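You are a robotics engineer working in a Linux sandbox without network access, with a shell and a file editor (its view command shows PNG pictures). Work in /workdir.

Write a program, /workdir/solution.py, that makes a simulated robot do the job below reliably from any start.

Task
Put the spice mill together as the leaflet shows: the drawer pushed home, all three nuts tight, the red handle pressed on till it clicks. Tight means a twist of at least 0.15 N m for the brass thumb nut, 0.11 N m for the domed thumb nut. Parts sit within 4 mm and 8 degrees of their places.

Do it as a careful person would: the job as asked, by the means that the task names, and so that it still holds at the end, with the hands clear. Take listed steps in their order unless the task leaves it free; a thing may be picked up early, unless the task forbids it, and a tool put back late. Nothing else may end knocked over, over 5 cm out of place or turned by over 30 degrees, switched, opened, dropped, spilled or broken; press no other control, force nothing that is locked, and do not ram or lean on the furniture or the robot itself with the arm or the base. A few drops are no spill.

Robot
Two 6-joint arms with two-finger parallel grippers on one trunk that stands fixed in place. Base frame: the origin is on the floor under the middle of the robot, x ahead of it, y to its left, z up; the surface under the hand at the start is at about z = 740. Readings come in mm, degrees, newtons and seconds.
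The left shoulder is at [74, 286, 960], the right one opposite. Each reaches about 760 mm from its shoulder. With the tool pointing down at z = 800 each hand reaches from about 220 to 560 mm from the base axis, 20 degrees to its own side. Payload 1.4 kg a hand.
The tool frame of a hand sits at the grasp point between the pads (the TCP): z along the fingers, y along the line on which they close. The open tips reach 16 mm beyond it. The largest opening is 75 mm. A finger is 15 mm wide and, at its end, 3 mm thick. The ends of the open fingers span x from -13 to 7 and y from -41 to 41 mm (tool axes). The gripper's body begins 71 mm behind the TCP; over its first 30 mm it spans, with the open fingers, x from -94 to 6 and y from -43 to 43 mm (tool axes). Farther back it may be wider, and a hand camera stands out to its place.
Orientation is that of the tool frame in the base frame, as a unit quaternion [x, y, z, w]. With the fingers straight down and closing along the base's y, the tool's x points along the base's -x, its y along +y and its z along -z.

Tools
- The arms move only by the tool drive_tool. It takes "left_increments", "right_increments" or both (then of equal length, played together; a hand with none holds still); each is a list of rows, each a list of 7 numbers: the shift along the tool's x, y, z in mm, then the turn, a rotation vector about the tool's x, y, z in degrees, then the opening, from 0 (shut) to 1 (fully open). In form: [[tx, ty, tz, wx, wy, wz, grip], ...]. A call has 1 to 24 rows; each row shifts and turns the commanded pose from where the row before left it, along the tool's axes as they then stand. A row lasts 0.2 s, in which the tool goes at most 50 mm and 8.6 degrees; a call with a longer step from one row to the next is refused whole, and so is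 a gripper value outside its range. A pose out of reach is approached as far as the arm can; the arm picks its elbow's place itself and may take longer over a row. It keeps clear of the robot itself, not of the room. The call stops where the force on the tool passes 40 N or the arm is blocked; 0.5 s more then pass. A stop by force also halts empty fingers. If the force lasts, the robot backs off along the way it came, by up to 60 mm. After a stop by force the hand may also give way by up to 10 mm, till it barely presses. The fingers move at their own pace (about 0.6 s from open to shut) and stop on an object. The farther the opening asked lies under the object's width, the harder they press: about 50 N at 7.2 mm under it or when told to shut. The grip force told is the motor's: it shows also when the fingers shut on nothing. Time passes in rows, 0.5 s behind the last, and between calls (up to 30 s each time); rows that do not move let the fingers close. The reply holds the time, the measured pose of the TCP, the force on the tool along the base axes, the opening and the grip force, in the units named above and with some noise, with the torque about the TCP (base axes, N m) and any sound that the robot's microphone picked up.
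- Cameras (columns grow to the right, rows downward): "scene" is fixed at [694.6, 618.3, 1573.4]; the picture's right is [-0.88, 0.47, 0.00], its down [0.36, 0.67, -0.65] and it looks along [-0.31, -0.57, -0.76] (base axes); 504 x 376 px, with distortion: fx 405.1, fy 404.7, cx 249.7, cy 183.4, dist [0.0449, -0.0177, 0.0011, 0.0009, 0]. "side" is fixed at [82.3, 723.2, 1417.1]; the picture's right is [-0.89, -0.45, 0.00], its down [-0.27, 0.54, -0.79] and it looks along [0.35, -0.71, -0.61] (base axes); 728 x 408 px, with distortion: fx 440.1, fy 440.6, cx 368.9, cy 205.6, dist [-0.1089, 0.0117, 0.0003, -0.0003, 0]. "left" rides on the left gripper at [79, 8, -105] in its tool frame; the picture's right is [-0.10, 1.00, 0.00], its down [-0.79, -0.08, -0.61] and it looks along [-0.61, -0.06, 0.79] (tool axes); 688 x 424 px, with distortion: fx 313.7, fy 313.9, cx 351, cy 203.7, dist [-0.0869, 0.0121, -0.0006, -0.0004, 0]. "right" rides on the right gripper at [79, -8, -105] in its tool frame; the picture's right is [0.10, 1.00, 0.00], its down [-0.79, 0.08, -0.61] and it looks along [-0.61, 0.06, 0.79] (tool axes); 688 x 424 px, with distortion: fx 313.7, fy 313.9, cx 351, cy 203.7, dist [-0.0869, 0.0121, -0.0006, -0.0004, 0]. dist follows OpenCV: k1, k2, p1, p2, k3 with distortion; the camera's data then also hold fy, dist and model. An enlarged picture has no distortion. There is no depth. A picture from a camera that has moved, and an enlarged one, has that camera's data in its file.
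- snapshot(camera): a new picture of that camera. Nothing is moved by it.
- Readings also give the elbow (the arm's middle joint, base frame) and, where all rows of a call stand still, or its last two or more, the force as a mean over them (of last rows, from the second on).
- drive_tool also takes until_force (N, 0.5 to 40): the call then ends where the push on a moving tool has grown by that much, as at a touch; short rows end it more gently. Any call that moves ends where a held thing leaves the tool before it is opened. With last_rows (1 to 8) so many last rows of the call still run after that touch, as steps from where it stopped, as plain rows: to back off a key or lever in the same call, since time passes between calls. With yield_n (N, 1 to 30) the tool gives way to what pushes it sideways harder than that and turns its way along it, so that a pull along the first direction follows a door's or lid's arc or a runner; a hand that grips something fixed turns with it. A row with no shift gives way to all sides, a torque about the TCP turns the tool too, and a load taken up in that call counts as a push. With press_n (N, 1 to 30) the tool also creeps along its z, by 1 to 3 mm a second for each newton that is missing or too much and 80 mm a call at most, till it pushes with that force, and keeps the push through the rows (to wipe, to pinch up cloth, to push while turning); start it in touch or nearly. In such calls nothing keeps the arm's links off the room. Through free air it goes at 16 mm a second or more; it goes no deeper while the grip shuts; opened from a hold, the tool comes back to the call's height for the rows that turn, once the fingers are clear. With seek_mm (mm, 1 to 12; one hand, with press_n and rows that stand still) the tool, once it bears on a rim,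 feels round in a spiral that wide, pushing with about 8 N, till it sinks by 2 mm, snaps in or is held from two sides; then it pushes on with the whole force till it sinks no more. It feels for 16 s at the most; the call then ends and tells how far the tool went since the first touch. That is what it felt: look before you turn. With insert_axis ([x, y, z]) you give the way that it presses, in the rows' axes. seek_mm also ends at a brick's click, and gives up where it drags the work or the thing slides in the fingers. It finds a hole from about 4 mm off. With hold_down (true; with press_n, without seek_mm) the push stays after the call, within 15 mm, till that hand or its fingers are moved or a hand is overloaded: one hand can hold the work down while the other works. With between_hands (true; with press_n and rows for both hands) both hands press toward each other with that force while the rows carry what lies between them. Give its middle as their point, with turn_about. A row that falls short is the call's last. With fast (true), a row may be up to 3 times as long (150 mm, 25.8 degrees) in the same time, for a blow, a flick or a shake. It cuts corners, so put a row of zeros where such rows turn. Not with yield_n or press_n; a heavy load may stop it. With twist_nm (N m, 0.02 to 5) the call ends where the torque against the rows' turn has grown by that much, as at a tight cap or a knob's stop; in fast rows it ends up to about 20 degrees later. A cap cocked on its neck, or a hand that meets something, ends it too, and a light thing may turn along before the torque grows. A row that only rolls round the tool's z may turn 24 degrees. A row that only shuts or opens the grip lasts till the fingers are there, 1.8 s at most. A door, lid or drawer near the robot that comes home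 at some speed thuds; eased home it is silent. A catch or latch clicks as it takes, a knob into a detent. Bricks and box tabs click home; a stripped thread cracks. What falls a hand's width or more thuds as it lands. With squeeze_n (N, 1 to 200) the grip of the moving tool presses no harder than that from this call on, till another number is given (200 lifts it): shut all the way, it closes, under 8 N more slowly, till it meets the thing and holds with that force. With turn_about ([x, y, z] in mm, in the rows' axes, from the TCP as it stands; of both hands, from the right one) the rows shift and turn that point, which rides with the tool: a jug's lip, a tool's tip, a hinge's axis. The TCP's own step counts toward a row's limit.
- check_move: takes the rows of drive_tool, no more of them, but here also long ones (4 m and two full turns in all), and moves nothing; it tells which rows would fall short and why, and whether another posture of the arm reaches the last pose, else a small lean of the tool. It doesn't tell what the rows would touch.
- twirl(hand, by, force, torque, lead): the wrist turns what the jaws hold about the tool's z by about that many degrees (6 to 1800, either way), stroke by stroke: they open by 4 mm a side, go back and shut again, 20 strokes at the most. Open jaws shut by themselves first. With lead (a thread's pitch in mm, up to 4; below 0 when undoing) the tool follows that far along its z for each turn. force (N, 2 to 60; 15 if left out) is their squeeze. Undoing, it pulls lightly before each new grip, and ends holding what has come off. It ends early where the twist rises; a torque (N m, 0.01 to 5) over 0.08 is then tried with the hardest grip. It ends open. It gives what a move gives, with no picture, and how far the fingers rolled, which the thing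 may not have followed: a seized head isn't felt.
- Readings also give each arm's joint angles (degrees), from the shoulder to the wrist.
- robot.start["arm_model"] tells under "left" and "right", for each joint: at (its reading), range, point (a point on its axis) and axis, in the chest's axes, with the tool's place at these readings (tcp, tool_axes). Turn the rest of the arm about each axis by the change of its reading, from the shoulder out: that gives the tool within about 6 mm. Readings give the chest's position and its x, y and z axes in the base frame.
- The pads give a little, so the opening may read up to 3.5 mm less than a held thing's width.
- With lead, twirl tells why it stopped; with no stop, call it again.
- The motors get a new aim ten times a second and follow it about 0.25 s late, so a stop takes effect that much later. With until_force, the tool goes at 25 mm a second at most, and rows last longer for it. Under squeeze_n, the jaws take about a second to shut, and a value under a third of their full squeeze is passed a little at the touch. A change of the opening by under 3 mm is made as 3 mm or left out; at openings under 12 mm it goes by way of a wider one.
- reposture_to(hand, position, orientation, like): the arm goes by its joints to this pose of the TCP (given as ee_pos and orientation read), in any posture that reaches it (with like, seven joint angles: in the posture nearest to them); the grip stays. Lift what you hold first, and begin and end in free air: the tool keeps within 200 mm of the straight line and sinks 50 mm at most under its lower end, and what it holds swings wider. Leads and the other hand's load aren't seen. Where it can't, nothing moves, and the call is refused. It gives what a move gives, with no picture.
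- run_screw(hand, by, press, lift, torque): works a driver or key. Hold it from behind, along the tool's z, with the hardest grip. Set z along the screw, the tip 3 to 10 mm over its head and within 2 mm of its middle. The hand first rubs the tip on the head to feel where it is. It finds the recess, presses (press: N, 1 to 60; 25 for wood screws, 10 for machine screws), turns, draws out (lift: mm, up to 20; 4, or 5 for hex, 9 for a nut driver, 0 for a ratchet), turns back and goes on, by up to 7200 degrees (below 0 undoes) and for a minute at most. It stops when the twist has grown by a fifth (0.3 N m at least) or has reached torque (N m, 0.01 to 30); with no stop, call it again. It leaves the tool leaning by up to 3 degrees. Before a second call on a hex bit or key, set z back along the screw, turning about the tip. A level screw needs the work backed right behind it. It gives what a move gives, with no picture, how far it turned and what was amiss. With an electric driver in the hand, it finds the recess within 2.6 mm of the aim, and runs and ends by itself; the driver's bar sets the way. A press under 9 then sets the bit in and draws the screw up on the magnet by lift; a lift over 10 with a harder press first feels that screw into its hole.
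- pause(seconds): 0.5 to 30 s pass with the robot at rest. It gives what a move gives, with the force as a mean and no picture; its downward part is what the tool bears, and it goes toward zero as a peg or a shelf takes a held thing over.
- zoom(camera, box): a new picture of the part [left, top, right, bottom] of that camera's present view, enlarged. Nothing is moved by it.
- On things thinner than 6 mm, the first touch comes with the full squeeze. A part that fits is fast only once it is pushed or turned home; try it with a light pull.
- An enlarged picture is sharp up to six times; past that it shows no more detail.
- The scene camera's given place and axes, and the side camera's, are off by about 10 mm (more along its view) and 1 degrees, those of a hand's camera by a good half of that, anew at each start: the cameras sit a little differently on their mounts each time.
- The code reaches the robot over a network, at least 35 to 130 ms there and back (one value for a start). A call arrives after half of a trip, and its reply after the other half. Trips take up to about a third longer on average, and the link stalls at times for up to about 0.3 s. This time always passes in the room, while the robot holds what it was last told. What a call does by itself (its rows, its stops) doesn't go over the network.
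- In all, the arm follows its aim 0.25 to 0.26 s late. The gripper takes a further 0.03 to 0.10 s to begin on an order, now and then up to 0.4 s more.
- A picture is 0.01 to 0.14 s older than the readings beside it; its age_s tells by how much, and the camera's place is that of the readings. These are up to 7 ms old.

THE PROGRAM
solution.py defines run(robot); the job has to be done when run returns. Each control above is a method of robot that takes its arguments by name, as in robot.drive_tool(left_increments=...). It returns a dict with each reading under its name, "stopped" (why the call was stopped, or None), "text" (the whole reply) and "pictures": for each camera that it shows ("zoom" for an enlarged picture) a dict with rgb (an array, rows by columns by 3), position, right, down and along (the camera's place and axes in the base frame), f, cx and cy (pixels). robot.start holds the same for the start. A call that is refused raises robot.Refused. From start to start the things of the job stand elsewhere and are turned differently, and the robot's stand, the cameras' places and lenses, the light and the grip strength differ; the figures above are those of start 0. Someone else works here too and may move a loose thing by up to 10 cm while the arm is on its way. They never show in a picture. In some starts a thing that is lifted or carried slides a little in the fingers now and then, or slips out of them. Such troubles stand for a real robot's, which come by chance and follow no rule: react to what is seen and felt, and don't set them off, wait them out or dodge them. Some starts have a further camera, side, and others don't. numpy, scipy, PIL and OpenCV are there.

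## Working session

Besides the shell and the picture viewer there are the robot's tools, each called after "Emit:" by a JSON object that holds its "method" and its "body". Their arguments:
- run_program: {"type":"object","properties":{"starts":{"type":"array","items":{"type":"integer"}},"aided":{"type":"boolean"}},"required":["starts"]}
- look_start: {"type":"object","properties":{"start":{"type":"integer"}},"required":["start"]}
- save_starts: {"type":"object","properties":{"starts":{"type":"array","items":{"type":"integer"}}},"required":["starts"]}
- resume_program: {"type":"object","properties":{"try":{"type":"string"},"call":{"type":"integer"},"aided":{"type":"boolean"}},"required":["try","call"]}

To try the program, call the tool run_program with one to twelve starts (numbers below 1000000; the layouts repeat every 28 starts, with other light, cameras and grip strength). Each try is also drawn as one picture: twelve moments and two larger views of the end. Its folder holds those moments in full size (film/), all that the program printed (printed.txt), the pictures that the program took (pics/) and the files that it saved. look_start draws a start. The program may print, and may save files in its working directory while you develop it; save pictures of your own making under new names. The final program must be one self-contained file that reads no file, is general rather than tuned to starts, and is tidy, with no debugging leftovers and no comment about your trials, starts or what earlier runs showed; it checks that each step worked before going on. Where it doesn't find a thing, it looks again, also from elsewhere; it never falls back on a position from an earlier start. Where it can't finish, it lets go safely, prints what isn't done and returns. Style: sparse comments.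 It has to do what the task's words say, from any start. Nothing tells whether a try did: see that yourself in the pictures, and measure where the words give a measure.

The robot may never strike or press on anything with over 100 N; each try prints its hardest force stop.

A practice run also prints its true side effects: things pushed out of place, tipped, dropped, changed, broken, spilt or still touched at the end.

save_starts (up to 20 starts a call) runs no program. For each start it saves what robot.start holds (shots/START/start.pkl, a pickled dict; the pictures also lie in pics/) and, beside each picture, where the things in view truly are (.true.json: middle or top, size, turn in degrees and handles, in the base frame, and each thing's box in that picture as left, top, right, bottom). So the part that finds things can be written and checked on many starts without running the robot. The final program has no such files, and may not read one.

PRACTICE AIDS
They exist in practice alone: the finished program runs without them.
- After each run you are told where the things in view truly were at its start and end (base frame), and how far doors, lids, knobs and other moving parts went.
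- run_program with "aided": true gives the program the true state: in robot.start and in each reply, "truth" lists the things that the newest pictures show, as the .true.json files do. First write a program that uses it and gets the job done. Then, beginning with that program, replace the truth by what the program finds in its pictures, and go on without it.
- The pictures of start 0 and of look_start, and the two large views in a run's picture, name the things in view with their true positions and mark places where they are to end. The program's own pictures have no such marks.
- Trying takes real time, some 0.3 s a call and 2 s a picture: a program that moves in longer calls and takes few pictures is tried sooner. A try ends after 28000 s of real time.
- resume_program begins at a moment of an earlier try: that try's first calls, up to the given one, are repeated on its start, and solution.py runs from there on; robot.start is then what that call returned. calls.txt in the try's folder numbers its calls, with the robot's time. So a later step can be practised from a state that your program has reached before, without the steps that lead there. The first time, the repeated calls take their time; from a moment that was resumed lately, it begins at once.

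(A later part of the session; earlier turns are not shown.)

View /tmp/a.png

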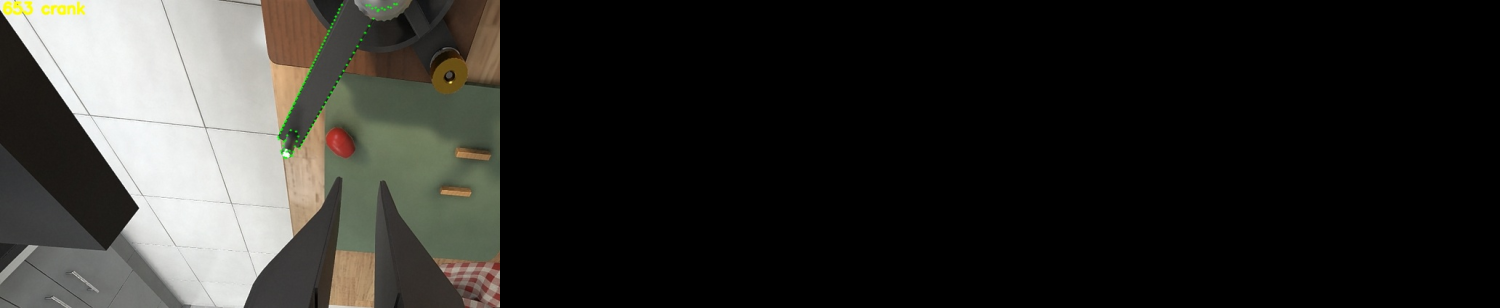

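```bash
cd /workdir; ls; wc -l src/*.py dev/*.py; cat mk.sh; cat src/h_job.py
```

```text
__pycache__
dev
dm.py
mk.sh
mont.py
pics
runs
shots
show.sh
solution.py
src
start0
tt.py
   391 src/a_core.py
   108 src/b_calib.py
   172 src/c_fit.py
   143 src/d_shapes.py
   210 src/e_bench.py
    72 src/f_sight.py
   137 src/g_handle.py
   247 src/h_job.py
     8 dev/acc.py
     9 dev/acc2.py
    22 dev/aid.py
    45 dev/ba.py
    40 dev/base.py
    38 dev/dbg.py
    38 dev/dry.py
    23 dev/e1.py
    24 dev/e2.py
    27 dev/e3.py
    48 dev/e4.py
    44 dev/e5.py
    16 dev/e6.py
     8 dev/f1.py
    28 dev/fit1.py
    23 dev/fit2.py
    16 dev/fric.py
    23 dev/kin.py
    51 dev/m_big.py
    19 dev/m_finger.py
    15 dev/m_round.py
    44 dev/meas.py
    34 dev/off.py
    10 dev/p1.py
    11 dev/prep.py
    12 dev/r1.py
    21 dev/r2.py
    28 dev/rec.py
    18 dev/replay.py
    53 dev/sfm.py
    16 dev/stiff.py
    14 dev/t1.py
    10 dev/t2.py
    14 dev/t3.py
    45 dev/t4.py
    13 dev/t5.py
    15 dev/t_.py
    38 dev/v.py
    21 dev/y1.py
     5 dev/y2.py
     8 dev/y3.py
     5 dev/y4.py
  2480 total
#!/bin/sh
cd /workdir; cat src/*.py dev/rec.py dev/aid.py dev/dbg.py dev/$1.py > solution.py; python3 -m py_compile solution.py


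# ---------------------------------------------------------------- turning nuts

class Strokes:
    """A hand's way of turning a nut: its grip and the yaws between which it goes to and fro."""

    def __init__(self, bench, hand, seat, grip, high, span):
        self.bench, self.hand, self.seat, self.grip, self.high, self.span = bench, hand, seat, grip, high, span
        self.opened = (grip.width + 11) / 75

    def tool(self, turned):
        return standing(apply(self.bench.body.pose, self.seat), self.high - turned) @ self.grip.pose

    @property
    def turned(self):
        return wrap(self.high + 90 - heading(self.hand.pose[:3, 1]) - 150) + 150

    def arc(self, start, end, step):
        return [self.hand.reach(self.tool(turned)) for turned in np.linspace(start, end, int(abs(end - start) / step) + 2)[1:]]

    def forward(self, end, press=0.0, **options):
        self.hand.fingers(0)
        self.hand.bear(press, self.tool(0)[:3, 3])
        return self.hand.drive(self.arc(0, 0, 1) * 2 * (press > 0) + self.arc(0, end, 8.2), **options)

    def twist_at(self, turned):
        """Turns on to a place and tells the twist (N m) that holds the hand back."""
        self.hand.drive(self.arc(turned, turned, 1) * 3)
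        return (turned - self.turned - 0.3) / 8

    def release(self, then=()):
        pressed = 3 * self.hand.bears.any()
        self.hand.bear()
        path = self.arc(self.turned, self.turned, 1) * (pressed + 3) + list(then)
        self.hand.drive(path, grips=[0] * pressed + [self.opened] * (len(path) - pressed), fast=True)

    def back(self):
        self.release(self.arc(self.turned, 0, 19) + self.arc(0, 0, 1) * 2)


# ---------------------------------------------------------------- the job

class Assembler(Handler):
    """Follows the leaflet."""

    def sweep(self, place):
        """Points that the drawer and the mill pass over on their way to a place, and those needed round it."""
        def patch(pose, x, y):
            return apply(pose, [(a, b, 20) for a in np.linspace(*x, 24) for b in np.linspace(-y, y, 24)])

        start = self.body.pose
        return np.vstack([patch(start, (-215, -60), 58), patch(place, (-110, 103), 102),
                          *(patch(blend(start, place, t), (-80, 68), 68) for t in np.linspace(0, 1, 6))])

    def in_the_way(self, parts, sweep):
        way = cKDTree(sweep[:, :2])
        return [part for part in parts if way.query(apply(part.pose, part.cloud)[:, :2])[0].min() < 10]

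    def strays(self):
        return [part for part in self.placed() if part.spin and part.seat is None and part.name != 'spindle' and 'washer' not in part.name]

    def choose_place(self):
        """A place between the boards where the hands can work on the mill from straight above."""
        start, best = self.body.pose, (np.inf, self.body.pose)
        left, right = (hand.kin.base[:2] for hand in self.hands)
        hemmed = [part for part in self.strays() if norm(part.middle - start[:3, 3]) < 190 and self.ease(part) > 4]
        for x, y in itertools.product(range(-130, 61, 10), range(-70, 71, 10)):
            pose = frame(self.centre + (x, y, 0), start[:3, :3])
            corners = apply(pose, list(itertools.product((-72, 80), (-80, 80), (0,))))
            if (self.floor(corners) == TABLE).all() and corners[:, 0].min() > self.centre[0] - 200:
                at = pose[:2, 3]
                cost = 4 * max(norm(at - right) - 375, 0) + max(norm(at - left) - 470, 0) + 0.3 * norm(at - start[:2, 3])
                if cost < best[0]:
                    cost += 120 * len(self.in_the_way(hemmed, self.sweep(pose)))
                    best = min(best, (cost, pose), key=lambda place: place[0])
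        return best[1]

    def clear_way(self, place):
        """Moves aside the parts that lie in the way of the drawer or of the mill."""
        self.reserved = self.sweep(place)
        while True:
            ease = {part: self.ease(part) for part in self.in_the_way(self.strays(), self.reserved)}
            note('in the way', {p.name: round(e, 1) for p, e in ease.items()})
            if min(ease.values(), default=np.inf) == np.inf:
                return
            self.fetch(min(ease, key=ease.get), None)

    def slide_drawer(self):
        drawer, seat = self.parts['drawer'], shift(-62.2, 0, 12)
        goals = self.options(drawer, [self.body.pose @ shift(-38, 0, 2) @ seat], self.body.pose[:3, 0] * -85)
        goal = self.fetch(drawer, goals)
        hand, like = goal.hand, goal.tool
        self.travel(hand, self.aim_at(hand, seat, like, (-124, 0, 6)))
        self.keep(hand)
        for first in (True, False):
            hand.settle(self.line_up(hand, seat, like, (-116, 0, 5), first))
            note('before', self.off_seat(hand, seat))
        hand.line(self.aim_at(hand, seat, like, (-38, 0, 3)), 6)
        note('slid', self.off_seat(hand, seat), hand.force)
        hand.line(self.aim_at(hand, seat, like, (-38, 0, -1.5)), 3)
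        note('slid', self.off_seat(hand, seat), hand.force)
        drawer.pose = hand.pose @ hand.load
        self.let_go(hand, hand.width + 8, 60)
        hand.look()
        self.push_drawer()

    def push_drawer(self):
        drawer, seat = self.parts['drawer'], shift(-62.2, 0, 12)
        out = (inv(self.body.pose) @ drawer.pose)[0, 3] - seat[0, 3]
        pusher = Part('knob', [lathe([(0, 0), (1, 0), (0, 0.1)], sides=3)], grips((0, 0, 0), 0, -99, 6, (90, 270)), spin=False)
        at = lambda x: self.body.pose @ shift(x - 96, 0, 24)
        drawer.pose, drawer.seat = self.body.pose @ seat, seat
        option = min(self.options(pusher, [at(-12)], self.body.pose[:3, 0] * out).values(), key=lambda o: o.cost)
        drawer.pose = self.body.pose @ shift(out) @ seat
        hand = option.hand
        self.use(hand)
        hand.grip = 0
        self.travel(hand, at(out - 12) @ option.grip.pose)
        for x in (-10, 12):
            stopped = hand.line(at(x) @ option.grip.pose, 5)
            note('push', x, (inv(at(0)) @ hand.pose)[:3, 3], hand.force, stopped)
        hand.line(at(-15) @ option.grip.pose)
        hand.line(moved(hand.pose, 70 * UP))
        drawer.pose = self.body.pose @ seat
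        hand.fingers(75)
        self.verify(hand, drawer)

    def draw_mill(self, place):
        for _ in range(3):
            cost, take, put = cheapest(self.options(self.body, [self.body.pose]), self.options_at(place))
            if self.pick(self.body, take, 0):
                break
        hand = take.hand
        stopped = hand.line(place @ inv(hand.load), 10)
        note('dragged', stopped, (hand.pose @ hand.load - place)[:3, 3], hand.force)
        pose = hand.pose @ hand.load
        self.let_go(hand, hand.width + 10, 70)
        self.set_mill(level(pose, TABLE))
        view = hand.look(self.body.corners(self.body.pose))
        self.sight_mill(view)
        self.reserved = np.zeros((0, 3))

    def options_at(self, place):
        start = self.body.pose
        self.set_mill(place)
        found = self.options(self.body, [place])
        self.set_mill(start)
        return found

    def verify(self, hand, part):
        view = hand.look(part.corners(part.pose), 30)
        self.sight_mill(view)
        motion, seen = refit([part.mesh], [view], self.body.pose @ frame(part.seat[:3, 3]), (1.5, 1.5, 4, 2, 2, 2), self.near(part.middle, part))
        off = inv(self.body.pose) @ motion @ part.pose
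        note('verify', part.name, seen, off[:3, 3] - part.seat[:3, 3], rotvec(off @ inv(part.seat)))
        DEBUG(view, [(part.shape, motion @ part.pose)], 'verify ' + part.name)

    def stack(self, name, seats, entry, leans=None, stages=(0,)):
        part = self.parts[name]
        goals = self.options(part, [self.body.pose @ shift(z=stages[-1]) @ seat for seat in seats], (entry + 14 - stages[-1]) * UP, leans)
        goal = self.fetch(part, goals)
        seat = min(seats, key=lambda seat: norm(rotvec(inv(self.body.pose @ seat) @ goal.pose)))
        hand = goal.hand
        self.approach(hand, seat, goal.tool, entry)
        for height in (entry - 7, *stages):
            if not self.sink(hand, seat, goal.tool, height):
                note('STUCK')
                break
        part.pose, part.seat = self.body.pose @ seat, seat
        self.let_go(hand, hand.width + 10, 30)
        self.verify(hand, part)

    def strokes(self, part, seat, hands, leans, enough=360):
        """The way of turning a nut that has most room."""
        cloud, best = self.cloud(part), (0, None)
        yaws = range(-180, 400, 4)
        for grip in part.grips[:len(LEANS + SIDEWAYS)]:
            if grip.lean not in leans:
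                continue
            tools = [standing(apply(self.body.pose, seat), yaw) @ grip.pose for yaw in yaws]
            for hand in hands:
                rooms = []
                for yaw, tool in zip(yaws, tools):
                    room = min(hand.slack(tool), hand.slack(moved(tool, 25 * UP))) + 3
                    room = min(room, self.gap(tool, cloud, grip.width - 2, grip.width + 11)) if room > 6 else 0
                    rooms = (rooms + [room])[-enough // 4 - 1:] if room > 6 else []
                    span = 4 * len(rooms) - 4
                    if span > 0 and (merit := span + (np.mean(rooms) - abs(grip.lean) / 30) / 8) > best[0]:
                        best = (merit, Strokes(self, hand, seat, grip, yaw, span))
        if best[0] < 28:
            raise Trouble('there is no room to turn the %s' % part.name)
        note('strokes', best[1].hand.name, best[1].grip.lean, best[1].high, best[1].span)
        return best[1]

    def straddle(self, part, strokes):
        """Brings the open fingers to both sides of a nut."""
        hand = strokes.hand
        hand.grip = strokes.opened
        self.travel(hand, moved(strokes.tool(0), 25 * UP))
        self.verify(hand, part)
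        hand.line(strokes.tool(0), 8)
        hand.settle(strokes.tool(0), 1.2, 1, 2.5)

    def hold_crank(self, force):
        """Takes the crank by its pin, brings it round to its place and bears down on it, so that it binds the spindle."""
        crank = self.parts['crank']
        right = self.hands[1]
        pinch = grips((88, 0, 11), 5.8, 6, 6, leans=(0, 10, 18, 26))
        home = self.body.pose @ shift(z=147) @ turn(z=-90) @ shift(11) @ turn(y=3) @ shift(-11)
        takes, puts = (self.options(crank, [pose], 25 * UP, grips=pinch) for pose in (crank.pose, home))
        takes = {key: o._replace(cost=o.cost - 2 * (o.tool[:3, 3] - self.body.pose[:3, 3]) @ (o.tool[:3, 0] + o.tool[:3, 2]) / -88) for key, o in takes.items() if o.hand is right}
        cost, take, put = cheapest(takes, puts)
        note('hold', take.grip.lean, heading(take.tool[:3, 1]) - 90, take.cost)
        self.use(right)
        right.grip = 20 / 75
        self.travel(right, moved(take.tool, 30 * UP))
        self.sight_crank(right)
        tool = crank.pose @ take.grip.pose
        right.line(moved(tool, 8 * UP), 8)
        right.line(tool, 4)
        right.settle(tool, 1, 1, 2.5)
        right.fingers(0)
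        note('pinched', right.width, (inv(tool) @ right.pose)[:3, 3])
        right.drive([right.reach(blend(crank.pose, home, t) @ take.grip.pose) for t in np.linspace(0, 1, 8)])
        crank.pose, crank.seat = home, inv(self.body.pose) @ home
        for share in (0.3, 0.65, 1):
            right.bear(force * share, apply(home, (88, 0, 5)))
            right.drive([right.goal] * 2)
        note('held', (inv(put.tool) @ right.pose)[:3, 3], right.force)
        self.blocked = np.vstack([apply(right.pose, surface_points(block(*box.T), 8)) for box in HOUSINGS] + [surface_points(gripper(6).at(right.pose))])

    def sight_crank(self, hand):
        """Finds which way the crank points."""
        crank = self.parts['crank']
        view = hand.look(np.r_[crank.corners(crank.pose), self.body.corners(self.body.pose)], 15)
        self.sight_mill(view)
        axis, others = self.body.pose @ shift(z=150), self.near(crank.middle, crank)
        found = []
        for yaw in range(-60, 31, 10):
            pose = axis @ turn(z=yaw) @ inv(axis) @ crank.pose
            motion, seen = refit([crank.shape.at(pose)], [view], frame(axis[:3, 3], pose[:3, :3]), (0.5, 0.5, 0.7, 1, 1.5, 4), others, 1)
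            found.append((seen, motion @ pose))
        seen, crank.pose = max(found, key=lambda f: f[0])
        crank.seat = inv(self.body.pose) @ crank.pose
        note('crank', seen, heading(crank.seat[:3, 0]), crank.seat[:3, 3], crank.seat[2, 0], np.array([f[0] for f in found]))
        DEBUG(view, [(crank.shape, crank.pose)], 'crank')
```

```bash
cd /workdir; cat src/a_core.py
```

```text
"""Assembles the spice mill. Lengths are in mm, angles in degrees, poses are 4x4 matrices."""
import collections
import itertools

import cv2
import numpy as np
from scipy.spatial import cKDTree

TABLE = 740.0
UP = np.array([0.0, 0.0, 1.0])


class Trouble(Exception):
    """A step did not work out."""


# ---------------------------------------------------------------- geometry

def rot(v):
    return cv2.Rodrigues(np.radians(np.asarray(v, float)))[0]


def rotvec(R):
    return np.degrees(cv2.Rodrigues(np.ascontiguousarray(R[:3, :3]))[0].ravel())


def frame(p=(0, 0, 0), R=None):
    T = np.eye(4)
    T[:3, 3] = p
    if R is not None:
        T[:3, :3] = R
    return T


def shift(x=0.0, y=0.0, z=0.0):
    return frame((x, y, z))


def turn(x=0.0, y=0.0, z=0.0):
    return frame(R=rot((x, y, z)))


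def twist(x):
    return frame(x[:3], rot(x[3:]))


def inv(T):
    return frame(-T[:3, :3].T @ T[:3, 3], T[:3, :3].T)


def apply(T, P):
    return np.asarray(P, float) @ T[:3, :3].T + T[:3, 3]


def moved(T, d):
    return frame(T[:3, 3] + d, T[:3, :3])


def blend(A, B, t):
    return frame(A[:3, 3] + t * (B[:3, 3] - A[:3, 3]), A[:3, :3] @ rot(t * rotvec(A[:3, :3].T @ B[:3, :3])))


def norm(v):
    return float(np.linalg.norm(v))


def unit(v):
    return np.asarray(v, float) / np.maximum(np.linalg.norm(v, axis=-1, keepdims=True), 1e-9)


def wrap(a, period=360.0):
    return (a + period / 2) % period - period / 2


def heading(v):
    return float(np.degrees(np.arctan2(v[1], v[0])))


def direction(a):
    return np.array([np.cos(np.radians(a)), np.sin(np.radians(a)), 0.0])


def angle(u, v):
    return float(np.degrees(np.arccos(np.clip(unit(u) @ unit(v), -1, 1))))


def standing(p, yaw=0.0):
    return frame(p, rot((0, 0, yaw)))


def level(pose, height):
    """The pose, set upright at a height."""
    return standing((*pose[:2, 3], height), heading(pose[:2, 0] + (pose[1, 1], -pose[0, 1])))


def pointing(p, yaw, lean=0.0):
    """Tool pose with the fingers down, leaning towards yaw; the camera is on the other side."""
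    return frame(p, rot((0, 0, yaw)) @ rot((0, 180 - lean, 0)))


def quaternion_matrix(q):
    v, s = np.array(q[:3], float), norm(q[:3])
    return rot(unit(v) * np.degrees(2 * np.arctan2(s, q[3])))


class Kinematics:
    """Closed-form model of one arm. Angles: azimuth, shoulder, elbow, wrist pitch, wrist yaw, roll."""

    def __init__(self, model, chest):
        point, at = np.array(model['point']) + chest, model['at']
        self.sign = np.sign(model['axis'][0][2])
        self.base = np.array([*point[0, :2], point[1, 2]])
        self.out = norm(point[1, :2] - point[0, :2])
        self.upper, self.fore = norm(point[3] - point[1]), norm(point[4] - point[3])
        self.bend = at[1] + at[3] - angle(point[4] - point[3], UP)
        link = direction(self.sign * at[0]) * np.sin(np.radians(sum(at[1:5]))) + UP * np.cos(np.radians(sum(at[1:5])))
        self.link = (point[5] - point[4]) @ link
        self.tcp = np.array(model['tool_axes']) @ (np.array(model['tcp']) + chest - point[4] - self.link * link)
        self.tcp[1] = 0.0
        ends = np.array(model['range'])[[0, 1, 3, 4, 5, 6]] - np.array([0, 0, 0, 0, 90, 0])[:, None]
        self.limits = np.sort(ends * np.array([self.sign, 1, 1, 1, self.sign, self.sign])[:, None], axis=1)

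    def plane(self, a):
        """Elbow, wrist pitch axis and wrist centre as (outwards, up) from the base."""
        t = np.radians([a[1], a[1] + a[2] - self.bend, a[1] + a[2] + a[3]])
        steps = np.c_[np.sin(t), np.cos(t)] * np.array([[self.upper], [self.fore], [self.link]])
        return np.cumsum(steps, axis=0) + (self.out, 0)

    def forward(self, a):
        r, z = self.plane(a)[2]
        R = rot((0, 0, a[0])) @ rot((0, a[1] + a[2] + a[3], 0)) @ rot((a[4], 0, 0)) @ rot((0, 0, a[5]))
        return frame(self.base + r * direction(a[0]) + z * UP + R @ self.tcp, R)

    def inverse(self, T):
        w = T[:3, 3] - T[:3, :3] @ self.tcp - self.base
        azimuth = heading(w)
        R = rot((0, 0, -azimuth)) @ T[:3, :3]
        pitch = np.arctan2(R[0, 2], R[2, 2]) % (2 * np.pi)
        r, z = norm(w[:2]) - self.out - self.link * np.sin(pitch), w[2] - self.link * np.cos(pitch)
        c = (r * r + z * z - self.upper ** 2 - self.fore ** 2) / (2 * self.upper * self.fore)
        if abs(c) > 1:
            return None
        elbow = np.arccos(c)
        shoulder = np.arctan2(r, z) - np.arctan2(self.fore * np.sin(elbow), self.upper + self.fore * c)
        shoulder, elbow, pitch, yaw, roll = np.degrees(
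            [shoulder, elbow, pitch, -np.arcsin(np.clip(R[1, 2], -1, 1)), np.arctan2(R[1, 0], R[1, 1])])
        return np.array([azimuth, shoulder, elbow + self.bend, pitch - shoulder - elbow - self.bend, yaw, roll])

    def slack(self, a):
        """Degrees to the nearest joint limit or to a stretched elbow."""
        return min((a - self.limits[:, 0]).min(), (self.limits[:, 1] - a).min(), a[2] - self.bend - 18)

    def levers(self, a):
        """Levers by which the arm's weight bends its joints."""
        elbow, pitch, wrist = self.plane(a)[:, 0]
        pitch_sine, yaw_sine = np.sin(np.radians([a[1] + a[2] + a[3], a[4]]))
        hand = wrist + 45 * pitch_sine
        sideways = yaw_sine * np.cos(np.radians(a[1] + a[2] + a[3]))
        return np.array([0, (elbow + pitch - 500) / 500, (hand - elbow - 250) / 250, (hand - pitch) / 100, sideways, 0])


# ---------------------------------------------------------------- pictures

def gradient_tensor(image):
    """Squared relative colour gradient: its two doubled-angle parts and its size."""
    scale = 1 / (4 * (image.mean(2, keepdims=True) + 40))
    gx, gy = cv2.Sobel(image, -1, 1, 0) * scale, cv2.Sobel(image, -1, 0, 1) * scale
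    return np.dstack([(gx * gx - gy * gy).sum(2), 2 * (gx * gy).sum(2), (gx * gx + gy * gy).sum(2)])


class View:
    """A picture and the pose of the camera that took it."""

    def __init__(self, picture):
        self.rgb = picture['rgb']
        self.size = np.array(self.rgb.shape[1::-1])
        self.f = np.array([picture['f'], picture.get('fy', picture['f'])])
        self.centre = np.array([picture['cx'], picture['cy']])
        self.dist = np.array(picture.get('dist', np.zeros(5)), float)
        u, _, vt = np.linalg.svd(np.array([picture['right'], picture['down'], picture['along']]).T)
        self.pose = self.given = frame(picture['position'], u @ vt)
        self.blocks, self.levels, self.gradients = [], {}, {}

    def level(self, k):
        """The smoothed picture, halved k times."""
        if k not in self.levels:
            self.levels[k] = cv2.pyrDown(self.level(k - 1)) if k else cv2.GaussianBlur(self.rgb.astype(np.float32), (0, 0), 0.7)
        return self.levels[k]

    def gradient(self, k):
        if k not in self.gradients:
            self.gradients[k] = gradient_tensor(self.level(k))
        return self.gradients[k]

    def project(self, P):
        d = apply(inv(self.pose), P)
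        ahead = d[..., 2:] > 1
        p = d[..., :2] / np.where(ahead, d[..., 2:], 1)
        r2 = (p * p).sum(-1, keepdims=True)
        if self.dist.any():
            k1, k2, p1, p2 = self.dist[:4]
            p = p * (1 + k1 * r2 + k2 * r2 * r2 + 2 * (p @ (p2, p1))[..., None]) + r2 * (p2, p1)
        return np.where(ahead & (r2 < 2.5), p * self.f + self.centre, -1e4)

    def rays(self, uv):
        """Directions in the camera's own axes."""
        p = (np.asarray(uv, float).reshape(-1, 1, 2) - self.centre) / self.f
        p = cv2.undistortPointsIter(p, np.eye(3), self.dist, None, None, (3, 30, 1e-7))[:, 0]
        return np.c_[p, np.ones(len(p))]

    def inside(self, uv, margin=0):
        return ((uv >= margin) & (uv <= self.size - 1 - margin)).all(-1)

    def clear(self, margin):
        """Mask of the pixels that lie at least so far from the gripper."""
        uv = np.mgrid[:self.size[1]:4, :self.size[0]:4][::-1].transpose(1, 2, 0) + 1.5
        covered = hidden(self.pose[:3, 3], apply(self.pose, 400 * self.rays(uv)), self.blocks).reshape(uv.shape[:2])
        return cv2.erode(cv2.resize(np.uint8(~covered), self.size), np.ones((2 * margin + 1,) * 2))

    def sample(self, image, uv):
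        return cv2.remap(image, uv.astype(np.float32), None, cv2.INTER_LINEAR, borderMode=cv2.BORDER_REPLICATE)


# ---------------------------------------------------------------- one hand

SOFTNESS = np.array([0.72, 0.72, 0.72, 5.5, 5.5, 5.5])  # degrees for each N m
FRICTION = np.array([0.16, 0.27, 0.26, 0.22, 0.13, 0.15])  # degrees by which a moving joint trails


class Hand:
    """One arm with its gripper and camera. Poses going in and out are true ones, not readings."""

    def __init__(self, robot, name):
        self.robot, self.name, self.reply = robot, name, robot.start
        self.kin = Kinematics(robot.start['arm_model'][name], np.array(robot.start['chest position']))
        self.offsets = np.zeros(6)
        self.sag = np.zeros(6)
        self.root = self.tip = np.eye(4)
        self.lens = View(robot.start['pictures'][name])
        self.camera = self.nominal = inv(self.reading) @ self.lens.given
        self.lead, self.trim, self.bears, self.lever = np.zeros(6), np.zeros(6), np.zeros(3), np.zeros(3)
        self.restart()
        self.grip = 1.0
        self.part = self.load = None

    @property
    def reading(self):
        return frame(self.reply[self.name + '_ee_pos'], quaternion_matrix(self.reply[self.name + '_orientation']))

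    @property
    def pose(self):
        return self.true(self.reading)

    @property
    def width(self):
        return self.reply[self.name + '_grip_width']

    @property
    def force(self):
        return np.array(self.reply[self.name + '_contact_force'])

    def true(self, reading, play=0.0):
        a = self.kin.inverse(reading)
        return reading if a is None else self.pose_at(a + (0, 0, 0, 0, play, 0))

    def pose_at(self, a):
        return self.root @ self.kin.forward(a + self.offsets + self.sag * self.kin.levers(a)) @ self.tip

    def angles(self, T):
        """The joint readings at which the tool is truly at T, or None."""
        a = self.kin.inverse(inv(self.root) @ T @ inv(self.tip))
        return None if a is None else a - self.offsets - self.sag * self.kin.levers(a - self.offsets)

    def slack(self, T):
        a = self.angles(T)
        return -99.0 if a is None else self.kin.slack(a)

    def reach(self, T):
        a = self.angles(T)
        if a is None:
            raise Trouble('a pose is out of the %s arm\'s reach' % self.name)
        return a

    def give(self, a):
        """How far the soft joints are bent by the force that the hand bears."""
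        if not self.bears.any():
            return self.trim
        at = np.array([apply(self.kin.forward(a + e), self.lever) for e in (np.zeros(6), *np.eye(6) * 0.1)])
        return self.trim + SOFTNESS * (np.degrees((at[1:] - at[0]) * 10) @ self.bears) / 1000

    def call(self, control, **arguments):
        self.reply = getattr(self.robot, control)(**arguments)
        return self.reply

    def drive(self, path, lead=True, grips=None, **options):
        """Plays one row for each set of joint angles, allowing for friction and load. Returns why it stopped, if it did."""
        rows, most = [], 20 if options.get('fast') else 8.4
        for a, self.grip in zip(path, grips or [self.grip] * len(path)):
            self.lead = np.clip(self.lead + 2 * (a - self.goal), -FRICTION, FRICTION) * lead
            self.goal, aim = a, self.kin.forward(a + self.lead - self.give(a))
            step = inv(self.aim) @ aim
            for k in range(int(max(norm(step[:3, 3]) / 48, norm(rotvec(step)) / most)) + 1, 0, -1):
                between = blend(self.aim, aim, 1 / k)
                step, self.aim = inv(self.aim) @ between, between
                rows.append([*map(float, step[:3, 3]), *map(float, rotvec(step)), float(self.grip)])
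        for k in range(0, len(rows), 24):
            stopped = self.call('drive_tool', **{self.name + '_increments': rows[k:k + 24]}, **options)['stopped']
            if stopped:
                self.restart()
                return stopped
        return None

    def restart(self):
        """Takes up the command where the robot has left it."""
        self.aim = self.reading
        self.goal = self.kin.inverse(self.aim)

    def line(self, T, step=25.0, **options):
        """Moves straight to T and eases into it."""
        start = self.pose_at(self.goal)
        count = int(max(norm(T[:3, 3] - start[:3, 3]) / step, norm(rotvec(inv(start) @ T)) / 7)) + 1
        shares = [*np.linspace(0, 1, count + 1)[1:-1], 1 - 0.3 / count, 1.0]
        return self.drive([self.reach(blend(start, T, t)) for t in shares], **options)

    def settle(self, T, tolerance=0.7, tries=3, swing=4.0):
        """Comes to rest at T. A dying sway shakes the joints out of their friction."""
        goal = self.reach(T)
        outwards = unit((T[:3, 3] - self.kin.base) * (1, 1, 0))
        sway = self.reach(moved(T, outwards * -1.1 + np.cross(UP, outwards) * 0.8 - UP * 0.3)) - goal
        for _ in range(tries):
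            if norm(T[:3, 3] - self.pose[:3, 3]) < tolerance and norm(rotvec(inv(T) @ self.pose)) < 1:
                break
            self.drive([goal - sway * swing * k for k in (1, -0.82, 0.67, -0.55, 0.42, -0.32, 0.25, -0.15, 0.07, 0)], False)
            self.trim = np.clip(self.trim + 0.6 * (self.kin.inverse(self.reading) - goal), -1.5, 1.5)

    def bear(self, force=0.0, point=None):
        """From the next move on, allows for so much upward force at a point, which then rides with the tool."""
        self.bears = force * UP if np.isscalar(force) else force
        if point is not None:
            self.lever = apply(inv(self.pose), point)

    def fingers(self, width, **options):
        self.grip = float(np.clip(width / 75, 0, 1))
        self.drive([self.goal] * 2, **options)
        return self.width

    def look(self, points=None, pad=6.0):
        """Takes a picture, enlarged round the given points if there are any."""
        if points is None:
            picture = self.robot.snapshot(camera=self.name)['pictures'][self.name]
        else:
            self.lens.pose = self.pose @ self.camera
            uv = self.lens.project(points)
            reach = pad * self.lens.f[0] / norm(np.mean(points, axis=0) - self.lens.pose[:3, 3])
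            low, high = np.clip([uv.min(0) - reach, uv.max(0) + reach], 0, self.lens.size)
            half = self.lens.size / 2 * np.clip(((high - low) / self.lens.size).max(), 1 / 6, 0.98)
            middle = np.clip((low + high) / 2, half, self.lens.size - half)
            box = [int(round(v)) for v in (*(middle - half), *(middle + half))]
            picture = self.robot.zoom(camera=self.name, box=box)['pictures']['zoom']
        view = View(picture)
        view.hand, view.width, view.reading = self, self.width, view.given @ inv(self.nominal)
        return self.locate(view)

    def locate(self, view, pose=None):
        view.pose = self.true(view.reading) @ self.camera if pose is None else pose
        view.tool = view.pose @ inv(self.camera)
        view.blocks = [gripper(view.width).at(view.tool)]
        return view

    def lifted(self, a, height):
        """Joint angles that raise the tool to a height, leaning it outwards only where it has to."""
        while self.pose_at(a)[2, 3] < height:
            b = self.angles(moved(self.pose_at(a), 12 * UP))
            a = b if b is not None and self.kin.slack(b) > min(2, self.kin.slack(a)) else a - (0, 1.5, 0, 0, 0, 0)
        return a

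    def steps(self, path, size):
        """Joint angles along a path, so close that the tool goes no farther than size from one to the next."""
        found = []
        for a, b in zip(path, path[1:]):
            A, B = self.kin.forward(a), self.kin.forward(b)
            count = int(np.ceil(max(norm(B[:3, 3] - A[:3, 3]), 4.7 * np.abs(b - a).max(), 5 * norm(rotvec(inv(A) @ B))) / size))
            found += [a + (b - a) * (k + 1) / count for k in range(count)]
        return found

    def swing(self, path):
        """Moves through a list of joint angles."""
        way = [self.goal]
        way += self.steps(way + path, 38) or path[-1:]
        way.insert(-1, 0.3 * way[-2] + 0.7 * way[-1])
        return self.drive(way[1:])
```

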